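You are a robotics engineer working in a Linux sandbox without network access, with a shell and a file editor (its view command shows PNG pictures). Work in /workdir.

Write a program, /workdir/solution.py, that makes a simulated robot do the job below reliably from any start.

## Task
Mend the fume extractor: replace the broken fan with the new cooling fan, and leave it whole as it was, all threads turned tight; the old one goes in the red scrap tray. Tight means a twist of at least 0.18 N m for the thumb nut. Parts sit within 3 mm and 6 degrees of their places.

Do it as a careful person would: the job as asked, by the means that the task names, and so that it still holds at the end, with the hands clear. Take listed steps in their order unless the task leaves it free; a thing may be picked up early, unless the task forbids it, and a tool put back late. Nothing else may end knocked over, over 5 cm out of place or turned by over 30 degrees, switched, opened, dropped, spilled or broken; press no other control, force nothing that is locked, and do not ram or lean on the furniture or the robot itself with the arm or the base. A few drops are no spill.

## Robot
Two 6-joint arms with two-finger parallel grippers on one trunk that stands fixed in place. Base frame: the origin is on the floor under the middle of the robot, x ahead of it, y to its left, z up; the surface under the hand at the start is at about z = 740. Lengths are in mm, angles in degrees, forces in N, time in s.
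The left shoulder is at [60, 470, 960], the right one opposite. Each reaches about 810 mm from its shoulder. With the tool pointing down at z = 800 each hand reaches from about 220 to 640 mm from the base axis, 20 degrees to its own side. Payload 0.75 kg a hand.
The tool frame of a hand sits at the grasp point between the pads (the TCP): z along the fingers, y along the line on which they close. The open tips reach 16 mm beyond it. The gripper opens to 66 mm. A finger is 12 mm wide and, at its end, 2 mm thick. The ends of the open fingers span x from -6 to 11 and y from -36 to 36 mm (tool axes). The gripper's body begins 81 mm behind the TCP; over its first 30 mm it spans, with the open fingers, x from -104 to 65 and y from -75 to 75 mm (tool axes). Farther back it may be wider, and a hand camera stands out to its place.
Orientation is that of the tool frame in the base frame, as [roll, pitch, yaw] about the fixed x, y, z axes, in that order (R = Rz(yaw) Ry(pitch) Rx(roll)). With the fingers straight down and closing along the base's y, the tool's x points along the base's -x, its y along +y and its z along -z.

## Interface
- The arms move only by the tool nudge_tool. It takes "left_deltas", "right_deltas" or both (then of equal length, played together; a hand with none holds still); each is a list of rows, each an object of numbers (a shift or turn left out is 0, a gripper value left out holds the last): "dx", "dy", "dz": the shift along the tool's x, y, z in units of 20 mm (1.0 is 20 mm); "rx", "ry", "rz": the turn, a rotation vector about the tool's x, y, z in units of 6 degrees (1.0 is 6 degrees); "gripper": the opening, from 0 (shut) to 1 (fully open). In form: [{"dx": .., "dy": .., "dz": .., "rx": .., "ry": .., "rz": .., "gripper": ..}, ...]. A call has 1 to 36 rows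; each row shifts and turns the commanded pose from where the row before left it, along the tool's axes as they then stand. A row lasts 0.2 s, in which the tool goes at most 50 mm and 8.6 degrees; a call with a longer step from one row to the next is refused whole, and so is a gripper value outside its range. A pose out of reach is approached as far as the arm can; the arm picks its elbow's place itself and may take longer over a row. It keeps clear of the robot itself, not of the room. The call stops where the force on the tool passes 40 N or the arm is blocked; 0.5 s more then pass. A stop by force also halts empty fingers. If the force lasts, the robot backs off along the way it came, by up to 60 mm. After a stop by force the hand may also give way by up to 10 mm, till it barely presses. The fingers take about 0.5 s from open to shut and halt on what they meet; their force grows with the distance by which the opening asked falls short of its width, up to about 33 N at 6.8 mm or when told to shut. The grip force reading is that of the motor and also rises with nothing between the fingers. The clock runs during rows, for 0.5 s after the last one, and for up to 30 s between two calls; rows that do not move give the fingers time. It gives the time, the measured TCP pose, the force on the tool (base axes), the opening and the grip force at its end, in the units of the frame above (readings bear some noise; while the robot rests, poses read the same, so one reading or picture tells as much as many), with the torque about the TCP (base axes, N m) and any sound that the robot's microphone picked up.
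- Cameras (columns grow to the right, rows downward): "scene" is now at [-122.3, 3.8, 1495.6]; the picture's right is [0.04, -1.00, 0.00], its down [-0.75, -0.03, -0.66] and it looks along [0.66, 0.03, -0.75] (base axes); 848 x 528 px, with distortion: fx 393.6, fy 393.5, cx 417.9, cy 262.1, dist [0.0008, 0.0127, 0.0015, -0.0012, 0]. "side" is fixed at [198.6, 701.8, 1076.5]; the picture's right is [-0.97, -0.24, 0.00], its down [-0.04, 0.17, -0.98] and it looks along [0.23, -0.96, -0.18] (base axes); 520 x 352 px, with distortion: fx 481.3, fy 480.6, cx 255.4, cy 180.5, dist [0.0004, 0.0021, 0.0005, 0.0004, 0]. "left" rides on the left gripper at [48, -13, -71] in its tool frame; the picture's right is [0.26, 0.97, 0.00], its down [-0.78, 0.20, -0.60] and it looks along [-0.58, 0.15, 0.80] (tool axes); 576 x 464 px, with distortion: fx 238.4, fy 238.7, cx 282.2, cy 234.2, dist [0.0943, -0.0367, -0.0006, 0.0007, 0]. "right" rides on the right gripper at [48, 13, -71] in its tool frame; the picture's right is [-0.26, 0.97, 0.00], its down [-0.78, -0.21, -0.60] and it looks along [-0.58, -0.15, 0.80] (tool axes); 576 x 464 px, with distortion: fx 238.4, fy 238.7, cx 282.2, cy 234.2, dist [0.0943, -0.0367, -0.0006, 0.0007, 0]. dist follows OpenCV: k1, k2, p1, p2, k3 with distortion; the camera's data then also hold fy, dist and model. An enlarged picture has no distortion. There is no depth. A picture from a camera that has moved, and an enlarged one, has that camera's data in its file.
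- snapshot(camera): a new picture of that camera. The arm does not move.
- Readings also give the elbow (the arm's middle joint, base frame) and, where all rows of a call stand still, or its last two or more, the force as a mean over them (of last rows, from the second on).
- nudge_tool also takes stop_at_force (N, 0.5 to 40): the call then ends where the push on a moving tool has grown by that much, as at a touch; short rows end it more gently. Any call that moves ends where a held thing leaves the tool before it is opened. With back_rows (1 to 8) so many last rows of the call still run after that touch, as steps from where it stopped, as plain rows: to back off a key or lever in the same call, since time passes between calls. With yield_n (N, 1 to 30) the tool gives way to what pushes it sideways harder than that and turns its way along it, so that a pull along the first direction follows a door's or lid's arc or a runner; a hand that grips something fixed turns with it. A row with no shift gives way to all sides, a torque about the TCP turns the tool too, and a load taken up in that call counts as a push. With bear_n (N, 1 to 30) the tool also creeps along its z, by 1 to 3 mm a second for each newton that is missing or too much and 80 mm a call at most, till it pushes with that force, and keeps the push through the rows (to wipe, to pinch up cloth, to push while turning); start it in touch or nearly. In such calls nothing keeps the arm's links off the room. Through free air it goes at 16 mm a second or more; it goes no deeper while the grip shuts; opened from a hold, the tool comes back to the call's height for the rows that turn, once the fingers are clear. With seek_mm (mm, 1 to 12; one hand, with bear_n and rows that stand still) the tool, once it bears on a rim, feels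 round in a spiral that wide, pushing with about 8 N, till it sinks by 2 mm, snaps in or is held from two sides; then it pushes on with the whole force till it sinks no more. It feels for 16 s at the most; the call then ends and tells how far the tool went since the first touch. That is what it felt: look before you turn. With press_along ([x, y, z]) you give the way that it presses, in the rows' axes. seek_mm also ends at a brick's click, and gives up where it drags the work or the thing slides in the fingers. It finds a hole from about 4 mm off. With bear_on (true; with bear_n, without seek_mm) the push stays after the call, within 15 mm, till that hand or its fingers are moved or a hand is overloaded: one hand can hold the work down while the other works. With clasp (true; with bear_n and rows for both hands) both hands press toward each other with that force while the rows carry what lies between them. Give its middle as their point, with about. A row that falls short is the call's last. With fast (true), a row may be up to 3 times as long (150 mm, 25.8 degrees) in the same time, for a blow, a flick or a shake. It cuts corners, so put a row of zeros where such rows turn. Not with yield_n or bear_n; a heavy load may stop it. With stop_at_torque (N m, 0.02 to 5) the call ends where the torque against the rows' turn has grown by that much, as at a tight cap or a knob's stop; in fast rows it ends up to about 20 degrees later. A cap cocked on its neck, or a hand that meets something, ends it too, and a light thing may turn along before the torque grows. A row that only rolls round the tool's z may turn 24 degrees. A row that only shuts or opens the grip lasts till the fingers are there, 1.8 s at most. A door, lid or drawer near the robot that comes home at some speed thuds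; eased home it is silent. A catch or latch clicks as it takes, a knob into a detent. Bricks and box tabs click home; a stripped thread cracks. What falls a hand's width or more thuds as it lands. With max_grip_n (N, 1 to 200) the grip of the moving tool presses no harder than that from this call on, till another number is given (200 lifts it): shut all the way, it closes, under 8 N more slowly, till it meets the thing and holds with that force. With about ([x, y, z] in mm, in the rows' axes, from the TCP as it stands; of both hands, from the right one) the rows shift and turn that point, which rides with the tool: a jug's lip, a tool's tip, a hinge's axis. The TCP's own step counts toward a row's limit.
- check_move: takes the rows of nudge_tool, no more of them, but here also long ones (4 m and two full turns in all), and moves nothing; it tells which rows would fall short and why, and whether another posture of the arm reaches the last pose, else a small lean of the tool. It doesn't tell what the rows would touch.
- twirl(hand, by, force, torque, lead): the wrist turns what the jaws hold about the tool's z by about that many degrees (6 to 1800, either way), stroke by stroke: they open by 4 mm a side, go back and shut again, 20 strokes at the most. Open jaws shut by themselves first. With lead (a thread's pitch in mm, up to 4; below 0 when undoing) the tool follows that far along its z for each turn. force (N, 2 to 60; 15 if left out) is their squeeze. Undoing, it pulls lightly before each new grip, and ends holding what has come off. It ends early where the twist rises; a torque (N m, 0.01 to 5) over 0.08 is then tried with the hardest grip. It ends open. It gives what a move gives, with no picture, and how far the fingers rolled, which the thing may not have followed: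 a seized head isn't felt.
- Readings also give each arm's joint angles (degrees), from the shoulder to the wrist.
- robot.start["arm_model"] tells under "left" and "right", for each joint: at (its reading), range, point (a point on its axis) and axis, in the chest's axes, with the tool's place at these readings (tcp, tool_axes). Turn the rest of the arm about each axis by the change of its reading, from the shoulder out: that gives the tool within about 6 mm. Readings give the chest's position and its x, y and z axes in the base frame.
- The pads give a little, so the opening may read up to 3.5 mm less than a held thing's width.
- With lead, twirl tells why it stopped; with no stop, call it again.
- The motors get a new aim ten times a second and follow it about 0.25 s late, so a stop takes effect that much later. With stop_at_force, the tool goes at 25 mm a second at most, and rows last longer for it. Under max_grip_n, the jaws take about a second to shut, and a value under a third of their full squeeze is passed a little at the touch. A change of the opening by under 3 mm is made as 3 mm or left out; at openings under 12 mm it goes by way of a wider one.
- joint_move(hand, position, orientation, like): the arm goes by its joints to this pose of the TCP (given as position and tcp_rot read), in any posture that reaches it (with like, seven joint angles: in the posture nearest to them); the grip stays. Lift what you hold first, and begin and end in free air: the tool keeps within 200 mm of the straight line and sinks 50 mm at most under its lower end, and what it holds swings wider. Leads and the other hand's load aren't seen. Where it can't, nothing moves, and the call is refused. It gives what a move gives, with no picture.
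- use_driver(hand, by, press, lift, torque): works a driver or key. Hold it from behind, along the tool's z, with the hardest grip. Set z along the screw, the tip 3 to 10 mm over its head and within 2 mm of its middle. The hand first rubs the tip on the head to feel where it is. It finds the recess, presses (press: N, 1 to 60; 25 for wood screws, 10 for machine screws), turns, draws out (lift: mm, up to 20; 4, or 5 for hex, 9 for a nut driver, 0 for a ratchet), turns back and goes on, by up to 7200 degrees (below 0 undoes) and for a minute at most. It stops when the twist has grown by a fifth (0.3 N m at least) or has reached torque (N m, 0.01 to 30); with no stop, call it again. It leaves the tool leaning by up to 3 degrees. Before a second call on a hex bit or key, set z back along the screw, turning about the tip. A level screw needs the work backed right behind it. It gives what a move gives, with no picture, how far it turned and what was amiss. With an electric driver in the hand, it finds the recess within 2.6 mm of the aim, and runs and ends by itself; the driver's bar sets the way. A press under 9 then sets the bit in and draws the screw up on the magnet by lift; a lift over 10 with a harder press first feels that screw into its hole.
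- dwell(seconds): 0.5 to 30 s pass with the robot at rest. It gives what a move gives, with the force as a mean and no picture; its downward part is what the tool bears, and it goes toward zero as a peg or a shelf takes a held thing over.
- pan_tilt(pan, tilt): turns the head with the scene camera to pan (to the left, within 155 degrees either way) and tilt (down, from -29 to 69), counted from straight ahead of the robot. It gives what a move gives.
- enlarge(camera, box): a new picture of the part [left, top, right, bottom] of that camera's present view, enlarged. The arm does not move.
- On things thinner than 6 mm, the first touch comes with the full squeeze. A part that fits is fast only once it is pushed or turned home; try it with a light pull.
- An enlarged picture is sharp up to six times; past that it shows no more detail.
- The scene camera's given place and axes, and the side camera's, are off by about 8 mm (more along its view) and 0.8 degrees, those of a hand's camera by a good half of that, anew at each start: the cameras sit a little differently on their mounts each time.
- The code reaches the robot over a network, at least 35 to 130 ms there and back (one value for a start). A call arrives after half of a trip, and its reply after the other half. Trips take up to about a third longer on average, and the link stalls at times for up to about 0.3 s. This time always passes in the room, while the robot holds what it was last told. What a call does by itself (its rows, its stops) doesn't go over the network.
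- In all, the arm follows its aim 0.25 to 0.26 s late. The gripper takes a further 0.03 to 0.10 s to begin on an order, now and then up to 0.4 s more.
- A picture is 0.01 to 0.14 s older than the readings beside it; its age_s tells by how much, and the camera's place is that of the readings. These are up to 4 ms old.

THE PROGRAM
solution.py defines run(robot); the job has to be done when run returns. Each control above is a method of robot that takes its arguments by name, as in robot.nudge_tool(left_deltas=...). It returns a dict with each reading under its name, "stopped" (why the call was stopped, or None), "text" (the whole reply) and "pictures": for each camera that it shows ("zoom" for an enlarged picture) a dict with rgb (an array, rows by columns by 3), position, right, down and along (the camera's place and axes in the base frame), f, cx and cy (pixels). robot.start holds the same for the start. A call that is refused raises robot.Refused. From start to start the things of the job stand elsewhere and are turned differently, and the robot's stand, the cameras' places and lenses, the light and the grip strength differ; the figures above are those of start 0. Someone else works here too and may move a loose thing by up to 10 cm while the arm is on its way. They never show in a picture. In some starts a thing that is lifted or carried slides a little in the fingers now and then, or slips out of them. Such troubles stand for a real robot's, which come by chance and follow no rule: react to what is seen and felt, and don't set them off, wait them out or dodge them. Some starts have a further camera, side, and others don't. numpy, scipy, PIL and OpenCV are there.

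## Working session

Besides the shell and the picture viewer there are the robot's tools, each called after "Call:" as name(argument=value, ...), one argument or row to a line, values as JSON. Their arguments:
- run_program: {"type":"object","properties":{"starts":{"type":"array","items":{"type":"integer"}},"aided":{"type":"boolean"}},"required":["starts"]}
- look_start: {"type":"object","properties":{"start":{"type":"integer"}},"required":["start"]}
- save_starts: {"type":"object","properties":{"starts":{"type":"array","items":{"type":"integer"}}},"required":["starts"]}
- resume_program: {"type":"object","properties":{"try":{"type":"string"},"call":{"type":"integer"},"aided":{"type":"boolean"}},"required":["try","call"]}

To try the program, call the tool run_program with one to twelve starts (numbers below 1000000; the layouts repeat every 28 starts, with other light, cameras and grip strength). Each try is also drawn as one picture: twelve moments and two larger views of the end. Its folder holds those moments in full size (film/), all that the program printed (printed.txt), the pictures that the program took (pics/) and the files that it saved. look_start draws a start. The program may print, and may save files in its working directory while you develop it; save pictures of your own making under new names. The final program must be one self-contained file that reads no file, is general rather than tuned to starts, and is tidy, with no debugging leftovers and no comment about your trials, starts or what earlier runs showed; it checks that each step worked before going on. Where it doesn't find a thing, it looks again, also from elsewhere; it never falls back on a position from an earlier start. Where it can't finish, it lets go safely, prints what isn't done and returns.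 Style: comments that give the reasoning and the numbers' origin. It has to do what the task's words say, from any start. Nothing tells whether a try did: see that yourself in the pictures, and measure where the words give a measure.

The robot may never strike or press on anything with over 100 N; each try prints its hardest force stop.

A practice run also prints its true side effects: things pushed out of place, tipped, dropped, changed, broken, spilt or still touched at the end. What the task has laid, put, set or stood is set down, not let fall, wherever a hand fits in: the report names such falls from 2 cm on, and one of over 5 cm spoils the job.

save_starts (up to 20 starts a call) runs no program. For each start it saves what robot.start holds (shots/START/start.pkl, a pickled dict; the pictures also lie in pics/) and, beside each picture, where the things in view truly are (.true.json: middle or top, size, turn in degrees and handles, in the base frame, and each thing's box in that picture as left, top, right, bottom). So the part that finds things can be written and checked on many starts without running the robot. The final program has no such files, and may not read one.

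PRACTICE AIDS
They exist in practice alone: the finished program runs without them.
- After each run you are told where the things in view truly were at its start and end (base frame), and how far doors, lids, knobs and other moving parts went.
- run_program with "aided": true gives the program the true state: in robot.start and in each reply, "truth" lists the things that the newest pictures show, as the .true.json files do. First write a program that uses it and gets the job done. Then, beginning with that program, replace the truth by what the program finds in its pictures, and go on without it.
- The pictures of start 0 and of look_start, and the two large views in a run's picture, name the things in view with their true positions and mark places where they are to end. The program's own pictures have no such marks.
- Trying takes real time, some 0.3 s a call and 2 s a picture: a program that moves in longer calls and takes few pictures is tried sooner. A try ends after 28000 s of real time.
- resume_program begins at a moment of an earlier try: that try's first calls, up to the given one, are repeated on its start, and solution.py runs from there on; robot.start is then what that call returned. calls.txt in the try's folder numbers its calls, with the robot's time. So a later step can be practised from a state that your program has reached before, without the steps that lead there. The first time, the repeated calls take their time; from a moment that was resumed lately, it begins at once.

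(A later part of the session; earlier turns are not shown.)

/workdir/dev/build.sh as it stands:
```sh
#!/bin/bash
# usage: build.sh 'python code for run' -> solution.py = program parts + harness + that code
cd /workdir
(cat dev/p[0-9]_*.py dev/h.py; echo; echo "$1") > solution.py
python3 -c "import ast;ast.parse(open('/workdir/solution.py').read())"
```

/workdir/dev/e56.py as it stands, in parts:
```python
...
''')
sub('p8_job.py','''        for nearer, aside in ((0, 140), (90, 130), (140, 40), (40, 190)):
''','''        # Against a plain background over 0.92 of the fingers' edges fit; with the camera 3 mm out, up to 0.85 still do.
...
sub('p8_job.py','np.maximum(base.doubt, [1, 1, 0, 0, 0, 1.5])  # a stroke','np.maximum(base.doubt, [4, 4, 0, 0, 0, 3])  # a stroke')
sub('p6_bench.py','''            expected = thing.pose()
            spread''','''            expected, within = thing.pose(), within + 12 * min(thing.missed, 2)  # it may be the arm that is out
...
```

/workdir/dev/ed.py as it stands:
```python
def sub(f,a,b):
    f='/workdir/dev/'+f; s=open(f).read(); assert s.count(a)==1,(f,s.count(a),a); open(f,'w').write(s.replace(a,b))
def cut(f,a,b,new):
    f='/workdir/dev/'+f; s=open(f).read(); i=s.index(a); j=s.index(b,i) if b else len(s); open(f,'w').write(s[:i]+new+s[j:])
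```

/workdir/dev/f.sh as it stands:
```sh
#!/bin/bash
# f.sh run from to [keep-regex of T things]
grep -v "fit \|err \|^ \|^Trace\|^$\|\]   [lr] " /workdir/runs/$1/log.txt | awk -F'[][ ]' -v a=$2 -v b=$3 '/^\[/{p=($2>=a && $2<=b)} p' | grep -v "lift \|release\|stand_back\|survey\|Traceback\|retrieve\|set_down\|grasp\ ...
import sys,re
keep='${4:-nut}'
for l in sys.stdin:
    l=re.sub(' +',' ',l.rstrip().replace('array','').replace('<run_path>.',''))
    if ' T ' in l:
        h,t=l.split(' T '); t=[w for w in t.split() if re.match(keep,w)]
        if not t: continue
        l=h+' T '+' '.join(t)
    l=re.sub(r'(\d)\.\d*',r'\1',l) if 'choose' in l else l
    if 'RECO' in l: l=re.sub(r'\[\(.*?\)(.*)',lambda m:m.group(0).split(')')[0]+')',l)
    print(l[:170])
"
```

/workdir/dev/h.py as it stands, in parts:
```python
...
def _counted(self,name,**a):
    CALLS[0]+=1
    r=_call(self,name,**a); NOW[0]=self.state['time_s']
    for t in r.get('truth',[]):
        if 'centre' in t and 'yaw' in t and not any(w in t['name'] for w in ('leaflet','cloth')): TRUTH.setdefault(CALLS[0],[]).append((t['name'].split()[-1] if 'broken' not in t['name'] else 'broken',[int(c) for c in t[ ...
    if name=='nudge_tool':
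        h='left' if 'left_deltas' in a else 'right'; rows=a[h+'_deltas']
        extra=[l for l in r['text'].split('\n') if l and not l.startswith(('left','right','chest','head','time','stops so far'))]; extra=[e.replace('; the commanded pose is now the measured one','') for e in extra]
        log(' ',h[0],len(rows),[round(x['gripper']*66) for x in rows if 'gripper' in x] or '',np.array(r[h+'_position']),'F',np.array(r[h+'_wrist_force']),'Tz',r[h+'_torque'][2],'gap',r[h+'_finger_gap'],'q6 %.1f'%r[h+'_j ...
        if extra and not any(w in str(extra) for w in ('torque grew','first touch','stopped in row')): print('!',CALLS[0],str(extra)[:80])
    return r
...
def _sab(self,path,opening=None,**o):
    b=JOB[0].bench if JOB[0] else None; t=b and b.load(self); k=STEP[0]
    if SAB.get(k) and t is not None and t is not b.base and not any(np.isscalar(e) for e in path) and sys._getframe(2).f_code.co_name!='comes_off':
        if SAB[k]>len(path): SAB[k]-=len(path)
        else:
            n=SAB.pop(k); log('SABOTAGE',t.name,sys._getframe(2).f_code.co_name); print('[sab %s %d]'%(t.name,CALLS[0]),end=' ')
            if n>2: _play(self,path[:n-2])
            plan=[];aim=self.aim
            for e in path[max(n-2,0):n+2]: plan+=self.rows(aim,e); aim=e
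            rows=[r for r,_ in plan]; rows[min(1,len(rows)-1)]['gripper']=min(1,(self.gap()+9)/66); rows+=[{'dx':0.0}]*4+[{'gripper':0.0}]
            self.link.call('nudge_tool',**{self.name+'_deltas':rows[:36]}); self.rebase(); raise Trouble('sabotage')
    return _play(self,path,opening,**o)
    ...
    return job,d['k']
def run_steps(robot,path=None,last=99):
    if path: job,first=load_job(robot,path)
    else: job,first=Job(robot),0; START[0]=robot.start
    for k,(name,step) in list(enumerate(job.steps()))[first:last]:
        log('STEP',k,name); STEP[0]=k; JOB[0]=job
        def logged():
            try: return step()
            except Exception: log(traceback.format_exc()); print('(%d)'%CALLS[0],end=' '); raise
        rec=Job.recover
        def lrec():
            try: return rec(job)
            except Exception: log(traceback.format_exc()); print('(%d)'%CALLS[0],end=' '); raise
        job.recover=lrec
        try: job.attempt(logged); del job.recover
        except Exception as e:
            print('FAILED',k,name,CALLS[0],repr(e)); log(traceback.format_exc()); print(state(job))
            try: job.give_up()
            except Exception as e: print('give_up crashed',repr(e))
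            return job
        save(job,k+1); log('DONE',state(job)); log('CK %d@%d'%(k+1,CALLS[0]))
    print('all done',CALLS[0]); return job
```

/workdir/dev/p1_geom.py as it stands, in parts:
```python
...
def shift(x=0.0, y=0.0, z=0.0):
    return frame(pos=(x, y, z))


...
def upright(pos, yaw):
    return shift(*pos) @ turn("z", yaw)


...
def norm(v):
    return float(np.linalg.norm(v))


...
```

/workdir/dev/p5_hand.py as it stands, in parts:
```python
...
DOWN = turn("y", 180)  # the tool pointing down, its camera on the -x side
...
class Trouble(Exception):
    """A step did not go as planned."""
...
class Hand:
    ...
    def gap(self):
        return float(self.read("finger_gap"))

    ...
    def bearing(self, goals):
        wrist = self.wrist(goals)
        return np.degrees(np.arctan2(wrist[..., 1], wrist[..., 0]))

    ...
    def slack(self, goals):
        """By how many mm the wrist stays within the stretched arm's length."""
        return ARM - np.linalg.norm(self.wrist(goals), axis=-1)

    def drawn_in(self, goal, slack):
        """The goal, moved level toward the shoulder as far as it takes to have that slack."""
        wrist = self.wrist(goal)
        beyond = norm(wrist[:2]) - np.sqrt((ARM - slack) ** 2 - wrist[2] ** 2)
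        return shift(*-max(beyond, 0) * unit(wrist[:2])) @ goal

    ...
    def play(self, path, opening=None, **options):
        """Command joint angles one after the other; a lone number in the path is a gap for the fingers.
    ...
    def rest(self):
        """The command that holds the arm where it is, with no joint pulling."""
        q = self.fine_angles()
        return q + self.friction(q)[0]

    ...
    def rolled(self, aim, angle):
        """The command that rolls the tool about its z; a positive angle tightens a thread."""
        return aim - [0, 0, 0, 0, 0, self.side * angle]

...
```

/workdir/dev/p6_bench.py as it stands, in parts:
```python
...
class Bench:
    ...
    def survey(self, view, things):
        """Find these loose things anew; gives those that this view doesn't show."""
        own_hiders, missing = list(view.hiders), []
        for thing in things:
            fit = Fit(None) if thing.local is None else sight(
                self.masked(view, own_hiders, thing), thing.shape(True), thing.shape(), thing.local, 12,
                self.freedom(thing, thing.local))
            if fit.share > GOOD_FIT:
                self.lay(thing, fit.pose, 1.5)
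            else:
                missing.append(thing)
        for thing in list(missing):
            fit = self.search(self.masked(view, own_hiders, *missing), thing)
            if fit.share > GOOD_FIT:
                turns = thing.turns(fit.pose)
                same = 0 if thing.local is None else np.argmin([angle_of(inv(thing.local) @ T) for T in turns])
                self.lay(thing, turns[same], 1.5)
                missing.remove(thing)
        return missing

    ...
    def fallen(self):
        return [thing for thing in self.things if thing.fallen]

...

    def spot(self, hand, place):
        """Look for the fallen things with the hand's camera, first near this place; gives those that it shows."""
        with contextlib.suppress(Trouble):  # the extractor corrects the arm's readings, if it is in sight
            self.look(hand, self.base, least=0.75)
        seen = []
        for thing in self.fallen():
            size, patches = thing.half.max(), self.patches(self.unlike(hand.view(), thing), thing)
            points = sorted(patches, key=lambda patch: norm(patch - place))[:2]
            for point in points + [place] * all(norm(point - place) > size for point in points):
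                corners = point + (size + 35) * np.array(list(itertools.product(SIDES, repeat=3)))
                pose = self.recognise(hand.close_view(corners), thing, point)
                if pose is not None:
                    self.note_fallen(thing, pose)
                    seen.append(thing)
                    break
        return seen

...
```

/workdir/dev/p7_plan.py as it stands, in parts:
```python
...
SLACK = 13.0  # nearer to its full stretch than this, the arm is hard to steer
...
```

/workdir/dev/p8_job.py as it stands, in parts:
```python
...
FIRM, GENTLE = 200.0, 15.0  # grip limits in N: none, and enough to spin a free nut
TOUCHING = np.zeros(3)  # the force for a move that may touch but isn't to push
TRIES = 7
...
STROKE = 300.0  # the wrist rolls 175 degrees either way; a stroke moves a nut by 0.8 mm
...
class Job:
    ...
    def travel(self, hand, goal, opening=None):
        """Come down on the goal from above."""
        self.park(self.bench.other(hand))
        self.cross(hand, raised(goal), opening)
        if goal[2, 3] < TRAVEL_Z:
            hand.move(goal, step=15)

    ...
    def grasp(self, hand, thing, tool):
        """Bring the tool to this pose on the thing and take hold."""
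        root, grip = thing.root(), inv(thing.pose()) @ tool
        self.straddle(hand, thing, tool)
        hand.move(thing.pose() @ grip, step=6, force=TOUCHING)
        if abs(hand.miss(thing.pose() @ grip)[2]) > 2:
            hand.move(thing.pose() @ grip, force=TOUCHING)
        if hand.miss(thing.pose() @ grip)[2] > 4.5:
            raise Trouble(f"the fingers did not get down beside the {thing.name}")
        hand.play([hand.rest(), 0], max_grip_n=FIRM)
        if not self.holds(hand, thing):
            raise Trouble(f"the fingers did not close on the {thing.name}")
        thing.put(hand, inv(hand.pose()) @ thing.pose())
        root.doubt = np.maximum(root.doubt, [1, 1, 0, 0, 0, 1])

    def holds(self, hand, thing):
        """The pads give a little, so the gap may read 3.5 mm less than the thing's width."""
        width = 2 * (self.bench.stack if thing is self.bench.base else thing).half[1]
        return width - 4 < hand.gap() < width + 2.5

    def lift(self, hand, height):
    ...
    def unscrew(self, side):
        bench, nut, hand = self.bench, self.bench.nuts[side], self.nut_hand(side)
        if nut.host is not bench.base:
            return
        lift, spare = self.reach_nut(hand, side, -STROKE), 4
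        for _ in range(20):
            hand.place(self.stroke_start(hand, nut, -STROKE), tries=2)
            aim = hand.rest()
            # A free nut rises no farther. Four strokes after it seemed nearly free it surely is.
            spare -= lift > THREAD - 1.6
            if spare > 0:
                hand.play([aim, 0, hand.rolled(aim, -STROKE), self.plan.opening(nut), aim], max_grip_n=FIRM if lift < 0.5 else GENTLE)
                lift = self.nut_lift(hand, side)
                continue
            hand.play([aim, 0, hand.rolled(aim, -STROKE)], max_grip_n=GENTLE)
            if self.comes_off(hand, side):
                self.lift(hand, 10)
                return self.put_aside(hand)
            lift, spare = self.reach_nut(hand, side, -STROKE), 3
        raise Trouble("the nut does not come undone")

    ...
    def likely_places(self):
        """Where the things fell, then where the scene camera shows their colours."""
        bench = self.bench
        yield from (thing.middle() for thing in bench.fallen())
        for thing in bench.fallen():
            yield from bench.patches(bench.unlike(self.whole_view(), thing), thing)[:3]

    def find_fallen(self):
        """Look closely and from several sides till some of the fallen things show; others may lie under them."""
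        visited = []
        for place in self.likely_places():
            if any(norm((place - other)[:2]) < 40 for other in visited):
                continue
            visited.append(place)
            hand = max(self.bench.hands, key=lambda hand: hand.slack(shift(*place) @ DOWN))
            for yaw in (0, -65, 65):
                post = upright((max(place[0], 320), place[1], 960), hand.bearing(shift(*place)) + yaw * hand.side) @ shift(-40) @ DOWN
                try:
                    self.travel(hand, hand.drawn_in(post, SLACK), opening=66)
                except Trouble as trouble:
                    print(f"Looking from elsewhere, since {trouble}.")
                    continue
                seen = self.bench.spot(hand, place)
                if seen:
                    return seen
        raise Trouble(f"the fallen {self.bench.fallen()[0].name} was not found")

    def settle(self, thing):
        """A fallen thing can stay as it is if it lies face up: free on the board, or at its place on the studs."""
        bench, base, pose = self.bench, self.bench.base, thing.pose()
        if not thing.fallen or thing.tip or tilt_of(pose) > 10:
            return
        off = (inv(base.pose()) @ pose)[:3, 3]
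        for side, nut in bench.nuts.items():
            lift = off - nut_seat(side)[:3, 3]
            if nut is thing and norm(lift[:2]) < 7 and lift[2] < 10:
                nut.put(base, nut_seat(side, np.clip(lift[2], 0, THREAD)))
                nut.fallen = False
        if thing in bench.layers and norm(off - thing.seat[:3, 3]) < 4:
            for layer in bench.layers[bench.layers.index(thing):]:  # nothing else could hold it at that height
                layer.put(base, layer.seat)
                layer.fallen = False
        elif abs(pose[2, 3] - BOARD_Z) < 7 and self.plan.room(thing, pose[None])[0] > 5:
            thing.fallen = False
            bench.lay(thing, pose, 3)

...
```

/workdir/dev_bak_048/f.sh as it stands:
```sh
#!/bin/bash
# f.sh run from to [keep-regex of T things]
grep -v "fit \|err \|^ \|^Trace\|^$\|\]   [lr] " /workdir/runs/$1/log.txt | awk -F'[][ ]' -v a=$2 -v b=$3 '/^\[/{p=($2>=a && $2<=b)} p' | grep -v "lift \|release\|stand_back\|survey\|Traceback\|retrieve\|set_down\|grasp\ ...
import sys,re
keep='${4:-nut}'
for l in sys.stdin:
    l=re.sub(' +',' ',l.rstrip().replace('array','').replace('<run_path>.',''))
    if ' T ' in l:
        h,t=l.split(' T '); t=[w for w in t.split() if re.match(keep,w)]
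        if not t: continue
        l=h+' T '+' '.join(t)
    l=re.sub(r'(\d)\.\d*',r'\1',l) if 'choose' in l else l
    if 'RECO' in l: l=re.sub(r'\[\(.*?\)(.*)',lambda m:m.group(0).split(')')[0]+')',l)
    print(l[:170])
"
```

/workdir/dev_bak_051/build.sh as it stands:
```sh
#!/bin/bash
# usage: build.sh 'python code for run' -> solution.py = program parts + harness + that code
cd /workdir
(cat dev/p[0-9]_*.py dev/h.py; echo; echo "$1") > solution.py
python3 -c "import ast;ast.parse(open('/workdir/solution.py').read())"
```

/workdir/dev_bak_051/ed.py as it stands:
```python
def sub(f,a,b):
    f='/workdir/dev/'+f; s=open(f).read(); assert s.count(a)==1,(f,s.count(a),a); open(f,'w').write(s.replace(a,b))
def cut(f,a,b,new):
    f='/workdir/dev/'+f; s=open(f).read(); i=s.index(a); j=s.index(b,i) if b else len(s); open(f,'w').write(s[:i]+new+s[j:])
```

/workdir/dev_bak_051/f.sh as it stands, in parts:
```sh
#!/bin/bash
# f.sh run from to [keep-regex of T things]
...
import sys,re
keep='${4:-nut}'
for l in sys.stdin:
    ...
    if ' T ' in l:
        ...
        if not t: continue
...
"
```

```bash
cd /workdir/runs; grep -h "CK" 058_start204/log.txt | tr '\n' ' '; echo; grep -h CK 058_start213/log.txt | tr '\n' ' '; echo; grep -h CK 045_start19/log.txt | tr '\n' ' '; echo; grep -h CK 058_start214/log.txt | tr '\n' ' ';echo; grep -h CK 058_start207/log.txt | tr '\n' ' '; echo; cd ../dev; cat p4_shapes.py; cat x4.txt
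```

```text
[20 28] CK 1@20 [37 61] CK 2@37 [87 184] CK 3@87 [129 294] CK 4@129 [151 337] CK 5@151 [154 345] CK 6@154 [172 373] CK 7@172 [202 409] CK 8@202 
[18 28] CK 1@18 [31 53] CK 2@31 [84 175] CK 3@84 [141 306] CK 4@141 [227 480] CK 5@227 [230 485] CK 6@230 [253 518] CK 7@253 [283 560] CK 8@283 [469 771] CK 9@469 [602 955] CK 10@602 [729 1146] CK 11@729 [748 1184] CK 12@748 [754 1187] CK 13@754 

[18 29] CK 1@18 [31 56] CK 2@31 [118 268] CK 3@118 [164 377] CK 4@164 [184 410] CK 5@184 [187 416] CK 6@187 [205 445] CK 7@205 [238 483] CK 8@238 [268 529] CK 9@268 [403 714] CK 10@403 [533 900] CK 11@533 [552 938] CK 12@552 [558 941] CK 13@558 
[18 27] CK 1@18 [31 53] CK 2@31 [105 244] CK 3@105 [173 403] CK 4@173 [193 433] CK 5@193 [196 439] CK 6@196 [215 466] CK 7@215 [252 513] CK 8@252 [287 557] CK 9@287 [419 737] CK 10@419 [549 918] CK 11@549 [566 952] CK 12@566 [572 955] CK 13@572 


# ----------------------------------------------------------------------------------------------
# The things. Sizes were measured in close pictures. Each frame has its origin under the middle
# of the thing, z up, and x along its length.
# ----------------------------------------------------------------------------------------------

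BOARD_Z = 748.0  # the bench at 740 and the 8 mm parts board on it
DECK_Z = 40.0  # top of the extractor's base, where the fans and the shroud stand
STACK_H = 47.0  # shroud 24, filter 13, grille 10
STUD_X, STUD_TOP = 65.0, 99.0
FAN_X, FAN_H = 25.5, 20.0
SIDES = (-1, 1)
SQUARE = ((1, 1), (-1, 1), (-1, -1), (1, -1))
NUT_H, NUT_R = 14.0, 12.5
TRAY_FLOOR = 4.0
BOARD_HALF = np.array([320.0, 150.0])
TIP = 16.0  # the fingertips reach this far beyond the TCP
PAD = np.array([2.5, 0.0, 9.0])  # the middle of the patch where a finger touches, in the tool frame


def make_base():
    shape = Shape()
    # a 180 x 84 mm box with edges rounded to 4 mm
    for z in (36.0, 5.0):
        for s in (-1, 1):
            shape.rod((-86, 38 * s, z), (86, 38 * s, z), 4, BLUE, 4, 0.15 if z > 20 else 0.7)
            shape.rod((86 * s, -38, z), (86 * s, 38, z), 4, BLUE, 4, 0.15 if z > 20 else 0.7)
    corners = [(86 * sx, 38 * sy, z) for sx in (-1, 1) for sy in (-1, 1) for z in (5.0, 36.0)]
    for low, high in zip(corners[::2], corners[1::2]):
        shape.rod(low, high, 4, BLUE, 4, 0.15)
    shape.block(90, 42, 4, 0, DECK_Z)
    ways = unit([w for w in np.ndindex(3, 3, 3) if w != (1, 1, 1)] - np.ones(3))
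    shape.blocks[0] = np.c_[ways, np.max(ways @ np.transpose(corners), 1) + 3.9]
    for side in SIDES:
        shape.circle(21.5, DECK_Z, DULL, centre=(side * FAN_X, 0))  # the vent under a fan
        shape.block(3, 3, 3, DECK_Z, STUD_TOP, centre=(side * STUD_X, 0))
    return shape


def make_layer(height, contrast, side="top"):
    """What shroud, filter and grille have in common: the outline, and the holes for the studs."""
    shape = Shape()
    shape.ring(76, 29, 5.7, height, contrast, side, slack=0.15)
    for s in SIDES:
        shape.circle(3.35, height, DARK, centre=(s * STUD_X, 0), step=1.8)
    shape.block(76, 29, 5.7, 0, height)
    return shape


def make_shroud():
    shape = make_layer(24, WARM, "rim")
    shape.ring(76, 29, 5.7, 0, WARM, "above", slack=0.15)
    for side in SIDES:
        shape.circle(22.25, 24, DARK, centre=(side * FAN_X, 0))
    return shape


def make_filter():
    shape = make_layer(13, LIGHT)
    shape.ring(53.6, 24.7, 1.5, 13, DARK, slack=0.2)
    return shape


def make_grille(slots=True):
    shape = make_layer(10, BLUE, "rim")
    shape.ring(76, 29, 5.7, 0, BLUE, "above", slack=0.15)
    add_slots(shape, 10, slots)
    return shape


def add_slots(shape, z, wanted):
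    for k in range(12 if wanted else 0):
        shape.ring(2.87, 22.76, 2.87, z, DARK, centre=((k - 5.5) * 8.594, 0), step=6)


def make_stack(slots=True):
    """Shroud, filter and grille, one on the other."""
    shape = Shape()
    shape.ring(76, 29, 5.7, 0, WARM, "above", slack=0.15)
    shape.ring(76, 29, 5.7, 24, WARM, "below")
    shape.ring(76, 29, 5.7, 37, BLUE, "above")
    shape.ring(76, 29, 5.7, STACK_H, BLUE, slack=0.15)
    add_slots(shape, STACK_H, slots)
    shape.block(76, 29, 5.7, 0, STACK_H)
    return shape


def make_nut():
    shape = Shape()
    shape.circle(NUT_R, NUT_H, YELLOW, step=2)
    shape.circle(3.3, NUT_H, DARK, step=1.3)
    shape.rod((0, 0, 4), (0, 0, NUT_H), NUT_R, YELLOW, 2, 0.25)
    shape.block(NUT_R - 0.2, NUT_R - 0.2, NUT_R - 0.2, 3, NUT_H)
    return shape


def make_tumbled_nut():
    """As it looks from any side: a 10 mm disc, with a 4 mm boss under it. The lower half is drawn upside down."""
    upper, lower = Shape(), Shape()
    for half, foot in ((upper, 4), (lower, 0)):
        half.circle(NUT_R, foot + 10, YELLOW, "rim", step=2)
        half.circle(NUT_R, foot, YELLOW, "foot", step=2, slack=0.25)
        half.circle(3.3, NUT_H, DARK, step=1.0)
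    upper.rod((0, 0, 4), (0, 0, NUT_H), NUT_R, YELLOW, 2, 0.25)
    upper.block(NUT_R - 0.2, NUT_R - 0.2, NUT_R - 0.2, 4, NUT_H)
    lower.block(6.8, 6.8, 6.8, 10, NUT_H)
    return upper.joined(lower, turned_over(NUT_H))


def make_tumbled_fan():
    """Its frame alone, which is alike on both faces, and dark even against the red tray."""
    half, dim = Shape(), (-0.55, 0.0, -0.45)
    half.ring(25, 25, 3.5, FAN_H, dim, "rim", step=3, slack=0.2)
    half.ring(25, 25, 3.5, 0, dim, "foot", step=3, slack=0.3)
    half.circle(23.05, FAN_H, DARK, step=5)
    for sx, sy in SQUARE:
        half.circle(2.0, FAN_H, DARK, centre=(20 * sx, 20 * sy), step=1.2)
        half.rod((21.5 * sx, 21.5 * sy, FAN_H / 2), (21.5 * sx, 21.5 * sy, FAN_H - 1), 3.5, dim)
    half.block(25, 25, 3.5, 0, FAN_H)
    return half.joined(half, turned_over(FAN_H))


def make_fan(white=True):
    shape = Shape()
    shape.ring(25, 25, 3.5, FAN_H, DULL, "rim", step=3)
    shape.ring(25, 25, 3.5, FAN_H, DARK, "below", step=3)
    shape.ring(25, 25, 3.5, 0, DARK, "above", step=3, slack=0.3)
    shape.circle(23.05, FAN_H, DARK, step=3)
    for sx, sy in SQUARE:
        shape.circle(2.0, FAN_H, DARK, centre=(20 * sx, 20 * sy), step=1.2)
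        shape.rod((21.5 * sx, 21.5 * sy, 1), (21.5 * sx, 21.5 * sy, FAN_H - 1), 3.5, DULL)
    if white:
        shape.circle(10.25, 18.25, LIGHT, slack=0.2)
    shape.block(25, 25, 3.5, 0, 18.25)
    return shape


def make_tray():
    shape = Shape()
    shape.ring(55, 50, 9, 30, RED, "rim", step=5, slack=0.6)
    shape.ring(54, 49, 9, 0, RED, "above", step=5, slack=1.2)
    for sx, sy in SQUARE:
        shape.rod((46 * sx, 41 * sy, 3), (46 * sx, 41 * sy, 27), 8.7, RED, 5, 1.0)
    shape.block(54, 49, 9, 0, TRAY_FLOOR)
    for s in SIDES:
        shape.block(2, 47, 2, 0, 29.5, centre=(52.5 * s, 0))
        shape.block(52, 2, 2, 0, 29.5, centre=(0, 47.5 * s))
    return shape


def make_board():
    """The parts board, which is less green than the mat; its frame lies in its top face."""
    shape = Shape()
    shape.ring(*BOARD_HALF, 12, 0, RED, "rim", step=12, slack=0.3)
    shape.ring(*BOARD_HALF, 12, -8, RED, "above", step=12, slack=0.5)
    return shape


def make_fingers(gap):
    """The outline of both fingers as their own camera sees it, in the tool frame."""
    shape = Shape()
    for s in (-1, 1):
        def at(x, y, z):
            return np.array([x, s * (gap / 2 + y), z])
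        face = (48, 0, -71)
        shape.line(at(7.9, 3.0, 14), at(12.75, 13.3, -10), (0, -s, 0), face, DARK, 2, 0.05)
        shape.line(at(6.0, -0.08, TIP), at(-0.8, -0.08, TIP), (0, s, -1), face, DARK, 0.6, 0.05)
        shape.line(at(-3.0, 0.12, 14), at(-13.05, 2.86, -14), (1, s, 0), face, DARK, 2, 0.05)
    return shape


def make_jaws(gap):
    """Blocks a little larger than the fingers."""
    shape = Shape()
    for s in SIDES:
        rims = ((TIP + 0.7, -3, 8.3, -0.7, 3), (-14, -14.5, 15, 2, 16.5), (-32, -21, 20, 3.5, 25))
        shape.hull([(x, s * (gap / 2 + y), z) for z, *xy in rims for x in xy[:2] for y in xy[2:]])
        shape.hull([(x, s * (gap / 2 + y), z) for x in (-25, 27) for y in (2, 32) for z in (-32, -81)])
    return shape


def make_gripper():
    """The gripper's body as the robot's data give it, and a housing round its camera."""
    shape = Shape()
    shape.hull([(x, y, z) for x in (-104, 65) for y in (-75, 75) for z in (-81, -230)])
    shape.hull([(x, y, z) for x in (25, 75) for y in (-35, 35) for z in (-52, -110)])
    return shape


def turned_over(height):
    return shift(z=height) @ turn("x", 180)


def nut_seat(side, lift=0.0):
    return shift(side * STUD_X, 0, DECK_Z + STACK_H + lift)


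def fan_seat(side, lift=0.0):
    return shift(side * FAN_X, 0, DECK_Z + lift)


BASE, STACK, PLAIN_STACK, NUT = make_base(), make_stack(), make_stack(False), make_nut()
WHITE_FAN, ANY_FAN, TRAY, BOARD, GRIPPER = make_fan(), make_fan(False), make_tray(), make_board(), make_gripper()
TUMBLED_NUT, TUMBLED_FAN = make_tumbled_nut(), make_tumbled_fan()
def run(robot):
    g=np.random.default_rng(int(abs(robot.start['left_position'][0])*10+abs(robot.start['right_position'][1])*1000+np.asarray(robot.start['pictures']['scene']['rgb']).sum()%1000))
    k,n=((4,45),(8,60))[g.integers(2)]; SAB[k]=int(g.integers(2,n))
    print(SAB); run_steps(robot,None,9)
```

```bash
cd /workdir/dev; cat > e57.py <<'EOF'
from ed import *
sub('p8_job.py','''        hand.play([hand.rest(), 0], max_grip_n=FIRM)
        if not self.holds(hand, thing):''','''        # 7 mm short of the width gives the full squeeze. Fingers told to shut would flip a thing that slid out of them.
        hand.play([hand.rest(), self.width(thing) - 9], max_grip_n=FIRM)
        if not self.holds(hand, thing):''')
sub('p8_job.py','''    def holds(self, hand, thing):
        """The pads give a little, so the gap may read 3.5 mm less than the thing's width."""
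        width = 2 * (self.bench.stack if thing is self.bench.base else thing).half[1]
        return width - 4 < hand.gap() < width + 2.5
''','''    def width(self, thing):
        return 2 * (self.bench.stack if thing is self.bench.base else thing).half[1]

    def holds(self, hand, thing):
        """The pads give a little, so the gap may read 3.5 mm less than the thing's width."""
        return -4 < hand.gap() - self.width(thing) < 2.5
''')
sub('h.py',"'gap',r[h+'_finger_gap'],","'gap',r[h+'_finger_gap'],'grip %.0f'%r[h+'_finger_force'] if any('gripper' in x for x in rows) else '',")
EOF
python3 e57.py; ./build.sh "def run(robot): run_steps(robot,'058_start204/ck8.pk',9)"; grep -n "^2[01][0-9]" /workdir/runs/058_start204/calls.txt | cut -c1-150 | head -20
```

```text
200:200 407.7 s nudge_tool
201:201 407.9 s snapshot
202:202 409.4 s dwell
203:203 413.1 s nudge_tool
204:204 414.7 s nudge_tool
205:205 414.9 s snapshot
206:206 416.7 s nudge_tool
207:207 416.8 s snapshot
208:208 418.7 s nudge_tool
209:209 418.8 s snapshot
210:210 421.0 s nudge_tool
211:211 422.8 s nudge_tool
212:212 424.6 s nudge_tool
213:213 424.7 s snapshot
214:214 427.8 s nudge_tool
215:215 428.6 s joint_move
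216:216 429.8 s nudge_tool
217:217 434.8 s nudge_tool
218:218 437.1 s nudge_tool
219:219 437.2 s snapshot
```

Call:
resume_program(
  try="058_start204",
  call=202,
  aided=true,
)

```text
start 204: the program ran to its end; ended at 863 s after 253 calls; force stops 0; side effects: none; picture: runs/059_start204/film.png
truly, at the start (base frame, mm): fume extractor base middle [460.0, 19.0, 797.0], turned -89.0 degrees; cooling fan middle [326.0, -62.0, 758.0], turned -162.0 degrees; fan shroud middle [459.0, 19.0, 800.0], turned -89.0 degrees; carbon filter middle [459.0, 19.0, 818.0], turned -89.0 degrees; intake grille middle [459.0, 19.0, 830.0], turned -89.0 degrees; thumb nut middle [458.0, 84.0, 842.0], turned -89.0 degrees; thumb nut middle [461.0, -46.0, 842.0], turned -89.0 degrees; red scrap tray top [455.0, -335.0, 752.0], turned -90.0 degrees; grey parts board middle [395.0, -90.0, 744.0], turned -90.0 degrees; red scrap tray middle [455.0, -335.0, 763.0], turned -90.0 degrees; fume extractor leaflet middle [663.0, -68.0, 873.0], turned -92.0 degrees; orange cloth middle [604.0, 377.0, 766.0], its own corners [[490.0, 419.0, 741.0], [630.0, 393.0, 741.0], [746.0, 299.0, 741.0], [548.0, 418.0, 800.0]], 19% lying open
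truly, at the end (base frame, mm): fume extractor base middle [418.0, -17.0, 797.0], turned -79.0 degrees; cooling fan middle [424.0, -42.0, 798.0], turned -79.0 degrees; fan shroud middle [419.0, -17.0, 800.0], turned -79.0 degrees; carbon filter middle [419.0, -17.0, 818.0], turned -79.0 degrees; intake grille middle [419.0, -17.0, 830.0], turned -79.0 degrees; thumb nut middle [371.0, 158.0, 755.0], turned 157.0 degrees; thumb nut middle [496.0, -182.0, 755.0], turned 68.0 degrees; broken fan middle [457.0, -334.0, 762.0], turned -165.0 degrees; red scrap tray top [455.0, -335.0, 752.0], turned -90.0 degrees; grey parts board middle [395.0, -90.0, 744.0], turned -90.0 degrees; fume extractor leaflet middle [663.0, -68.0, 873.0], turned -92.0 degrees; orange cloth middle [604.0, 377.0, 766.0], its own corners [[490.0, 419.0, 741.0], [630.0, 393.0, 741.0], [746.0, 299.0, 741.0], [548.0, 418.0, 800.0]], 19% lying open; red scrap tray middle [455.0, -335.0, 763.0], turned -90.0 degrees
(215) Try 1 failed, since the right hand was stopped: stopped in row 10 (right hand): the held thing left the tool; the commanded pose is now the measured one.
The cover has slipped out of the hand.
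all done 455
```

```bash
cd /workdir/dev; grep "^\[21[0-6] " ../runs/059_start204/log.txt | cut -c1-170; ./f.sh 059_start204 216 455 'shroud|filter|grille' | grep -v "rel \|load \| T " | head -70;  ./f.sh 059_start204 216 225 'shroud|filter|grille' | grep " T "; grep -h "grip [0-9]" ../runs/059_start204/log.txt | head -12 | cut -c1-120
```

```text
[210 421]   r 8  [ 332.6 -186.   771.1] F [1.  1.5 3.3] Tz -0.07 gap 65.8   
[211 422]   r 2 [49] [ 332.6 -185.8  771.1] F [ 1.8  1.7 -0.3] Tz -0.04 gap 57.0 grip 27  
[211 422] lift right
[212 424]   r 5  [ 331.8 -185.6  785.9] F [-0.2  0.2 -5.7] Tz 0.04 gap 57.0   
[213 424]    fit find_load cover 0.98 327 [ 0.1  0.2  0.   0.1 -0.   0.1]
[213 424]    load [ 0.4 -0.4 22.7] tilt 8
[213 424]    T shroud[336,-184,775]/180/0 filter[336,-184,793]/180/0 grille[336,-184,805]/179/0
[214 427]   r 36  [ 338.8 -170.5  900. ] F [0.4 1.2 0.3] Tz -0.01 gap 48.8   ['heard: thud', 'stopped in row 10 (right hand): the held thing left the tool']
[215 428] Traceback (most recent call last):
[215 428] stand_back
[216 433]   r 22  [ 299.7 -418.7  980.4] F [4.6 1.4 0.7] Tz 0.01 gap 48.8   
[216 433] retrieve
[220 435] RECO grille [ 357.9 -168.4 755. ] [ 346.5 -175.4 789.9 165.8 0.6] [(333, 0.89, 0, 784)
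[222 435] RECO filter [ 341.8 -156.6 757.1] False [(108, 0.51, 2, 771)
[223 435] RECO filter [ 318.9 -268.8 757.1] False [(97, 0.46, 54, 800)
[225 435] RECO shroud [152.6 -30.4 764.8] False [(73, 0.87, 68, 750)
[226 435] RECO shroud [637.1 330.3 764.8] False [(67, 0.33, 15, 787)
[227 435] RECO shroud [ 349.4 -169.5 738. ] False [(66, 0.31, 1, 789)
[229 507] choose grille ('right', 'lean 0', [([ 346, -175, 784, -14])])
[229 507] choose grille ('right', 'lean 0', [([ 346, -175, 784, -14]), ([ 305 , -282, 748 , 0])])
[256 544] RECO grille [ 295. -281. 755.] [ 302.6 -283.9 752.8 0.8 0.8] [(340, 1.0, 0, 747)
[258 544] RECO filter [ 362.6 -240.4 757.1] [ 341. -187.6 775.5 -10.9 0.8] [(138, 1.0, 0, 768)
[260 544] RECO shroud [ 153.3 -102.4 764.8] False [(32, 0.23, 23, 839)
[261 544] RECO shroud [ 597.5 -122.1 764.8] False [(80, 0.36, 7, 828)
[262 544] RECO shroud [ 304.2 -283.4 752.7] False [(59, 0.38, 7, 776)
[264 609] choose filter ('right', 'lean 0', [([ 340, -187, 769 , -10])])
[264 609] choose filter ('right', 'lean 0', [([ 340, -187, 769 , -10]), ([ 302, -284 , 758 , 0])])
[291 646] RECO shroud [ 354.2 -192.5 764.8] [ 342.2 -184.1 758.1 -11.6 0.6] [(172, 1.0, 0, 746)
[293 662] put_on_studs shroud
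[293 662] choose shroud ('right', 'lean -8', [([ 342, -184, 748 , -11]), ([426, -16 , 788 , 101])])
[314 693] land right
[335 716] put_on_studs filter
[335 716] choose filter None
[335 716] choose filter ('right', 'lean 0', [([ 302, -284, 757, 0]), ([ 303, -142, 748 , 90])])
[355 749] choose filter ('right', 'lean 8', [([ 303, -142 , 748 , 90]), ([426, -16 , 812 , 101])])
[371 770] land right
[394 786] put_on_studs grille
[394 786] choose grille None
[394 786] choose grille ('right', 'lean 0', [([ 303, -284 , 748 , 1]), ([ 344, -182, 748 , 0])])
[414 817] choose grille ('right', 'lean 8', [([ 342, -182, 748 , 0]), ([426, -16 , 825 , 101])])
[430 838] land right
[455 863] DONE extractor[426 -16 748 102] scrap[ 464 -335 748 91] cover[426 -16 788 102] new[432 -41 788 102] broken[ 466 -334 753 16] sound[421 9 788 102] thumb[ 505 -18
[455 863] CK 9@455
[220 435] T shroud[338,-184,760]/168/0 filter[338,-187,778]/168/0 grille[340,-176,790]/165/0
[203 413]   r 15 [66] [ 330.5 -184.   901. ] F [ 5.3  5.6 -0.7] Tz -0.04 gap 65.8 grip 0  
[211 422]   r 2 [49] [ 332.6 -185.8  771.1] F [ 1.8  1.7 -0.3] Tz -0.04 gap 57.0 grip 27  
[217 435]   r 8 [66] [ 314.5 -201.1  960.8] F [-3.3 -4.  -1.1] Tz 0.01 gap 65.8 grip 0  
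[230 511]   r 12 [66] [ 341.3 -176.7  900.4] F [-3.8 -4.5 -0.9] Tz -0.01 gap 65.8 grip 0  
[238 519]   r 2 [49] [ 342.4 -177.5  804.6] F [-2.2 -1.9 -0.5] Tz -0.02 gap 57.0 grip 27  
[251 540]   r 2 [66] [ 300.8 -284.   767.7] F [-0.1  0.6  0.4] Tz 0.04 gap 66.0 grip 0  
[253 544]   r 11 [66] [ 280.1 -309.1  960.6] F [-0.3 -0.3 -3.7] Tz -0.02 gap 66.0 grip 0  
[265 612]   r 11 [66] [ 334.2 -188.3  900.6] F [-3.9 -3.6  0.4] Tz 0.04 gap 66.0 grip 0  
[273 621]   r 2 [49] [ 341.1 -188.8  792.2] F [-0.7 -0.5  0.3] Tz 0.04 gap 56.8 grip 33  
[286 642]   r 2 [66] [ 300.  -285.9  777.7] F [-1.5 -1.8  1.7] Tz -0.09 gap 66.0 grip 0  
[288 646]   r 11 [66] [ 314.7 -199.6  961.8] F [-4.2 -4.6 -1.1] Tz 0.0 gap 66.0 grip 0  
[294 667]   r 24 [66] [ 332.3 -184.2  901.6] F [-3.3 -4.  -0.5] Tz -0.07 gap 66.0 grip 0  
```

```bash
cd /workdir/dev; cat > e58.py <<'EOF'
from ed import *
sub('p8_job.py','''        # 7 mm short of the width gives the full squeeze. Fingers told to shut would flip a thing that slid out of them.
        hand.play([hand.rest(), self.width(thing) - 9], max_grip_n=FIRM)
''','''        hand.play([hand.rest(), self.width(thing) - SQUEEZE], max_grip_n=FIRM)
''')
sub('p8_job.py','''TOUCHING = np''','''SQUEEZE = 9.0  # mm under a thing's width give the full grip; fingers told to shut would flip what slid out of them
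TOUCHING = np''')
sub('p8_job.py','''            hand.play([aim, 0, hand.rolled(aim, -STROKE)], max_grip_n=GENTLE)''','''            hand.play([aim, self.width(nut) - SQUEEZE, hand.rolled(aim, -STROKE)], max_grip_n=GENTLE)''')
cut('p8_job.py','    def find_fallen(self):','    def settle','''    def find_fallen(self):
        """Look closely and from several sides till some of the fallen things show; others may lie under them."""
        bench, visited, seen = self.bench, [], []
        for place in self.likely_places():
            if any(norm((place - other)[:2]) < 40 for other in visited):
                continue
            visited.append(place)
            hand = max(bench.hands, key=lambda hand: hand.slack(shift(*place) @ DOWN))
            for yaw, back in ((0, 40), (-65, 100), (65, 100)):  # a layer on edge only shows from the side
                post = upright((max(place[0], 320), place[1], 960), hand.bearing(shift(*place)) + yaw * hand.side) @ shift(-back) @ DOWN
                try:
                    self.travel(hand, hand.drawn_in(post, SLACK), opening=66)
                except Trouble as trouble:
                    print(f"Looking from elsewhere, since {trouble}.")
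                    continue
                seen += bench.spot(hand, place, [thing for thing in bench.fallen() if thing not in seen])
                if bench.fallen()[0] in seen:  # of the layers, the one that was on top
                    break
            if seen:
                return seen
        raise Trouble(f"the fallen {bench.fallen()[0].name} was not found")

''')
sub('p6_bench.py','''    def spot(self, hand, place):
        """Look for the fallen things with''','''    def spot(self, hand, place, things):
        """Look for these fallen things with''')
sub('p6_bench.py','''        for thing in self.fallen():
            size, patches''','''        for thing in things:
            size, patches''')
sub('h.py',"rows+=[{'dx':0.0}]*4+[{'gripper':0.0}]","rows+=[{'dx':0.0}]*4+[{'gripper':(self.gap()-8)/66}]")
sub('h.py',"'grip %.0f'%r[h+'_finger_force'] if any('gripper' in x for x in rows) else ''","'grip %.0f'%r[h+'_finger_force'] if r[h+'_finger_force']>3 else ''")
sub('h.py','def run_steps(robot,path=None,last=99):','def run_steps(robot,path=None,last=99,pre=None):')
sub('h.py',"""            try: return step()
""","""            try:
                if PRE: PRE.pop()(job); raise Trouble('pre')
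                return step()
""")
sub('h.py',"    for k,(name,step) in list(enumerate","    PRE=[pre] if pre else []\n    for k,(name,step) in list(enumerate")
EOF
python3 e58.py; ./build.sh "$(cat x4.txt)"
```

```text
(no output)
```

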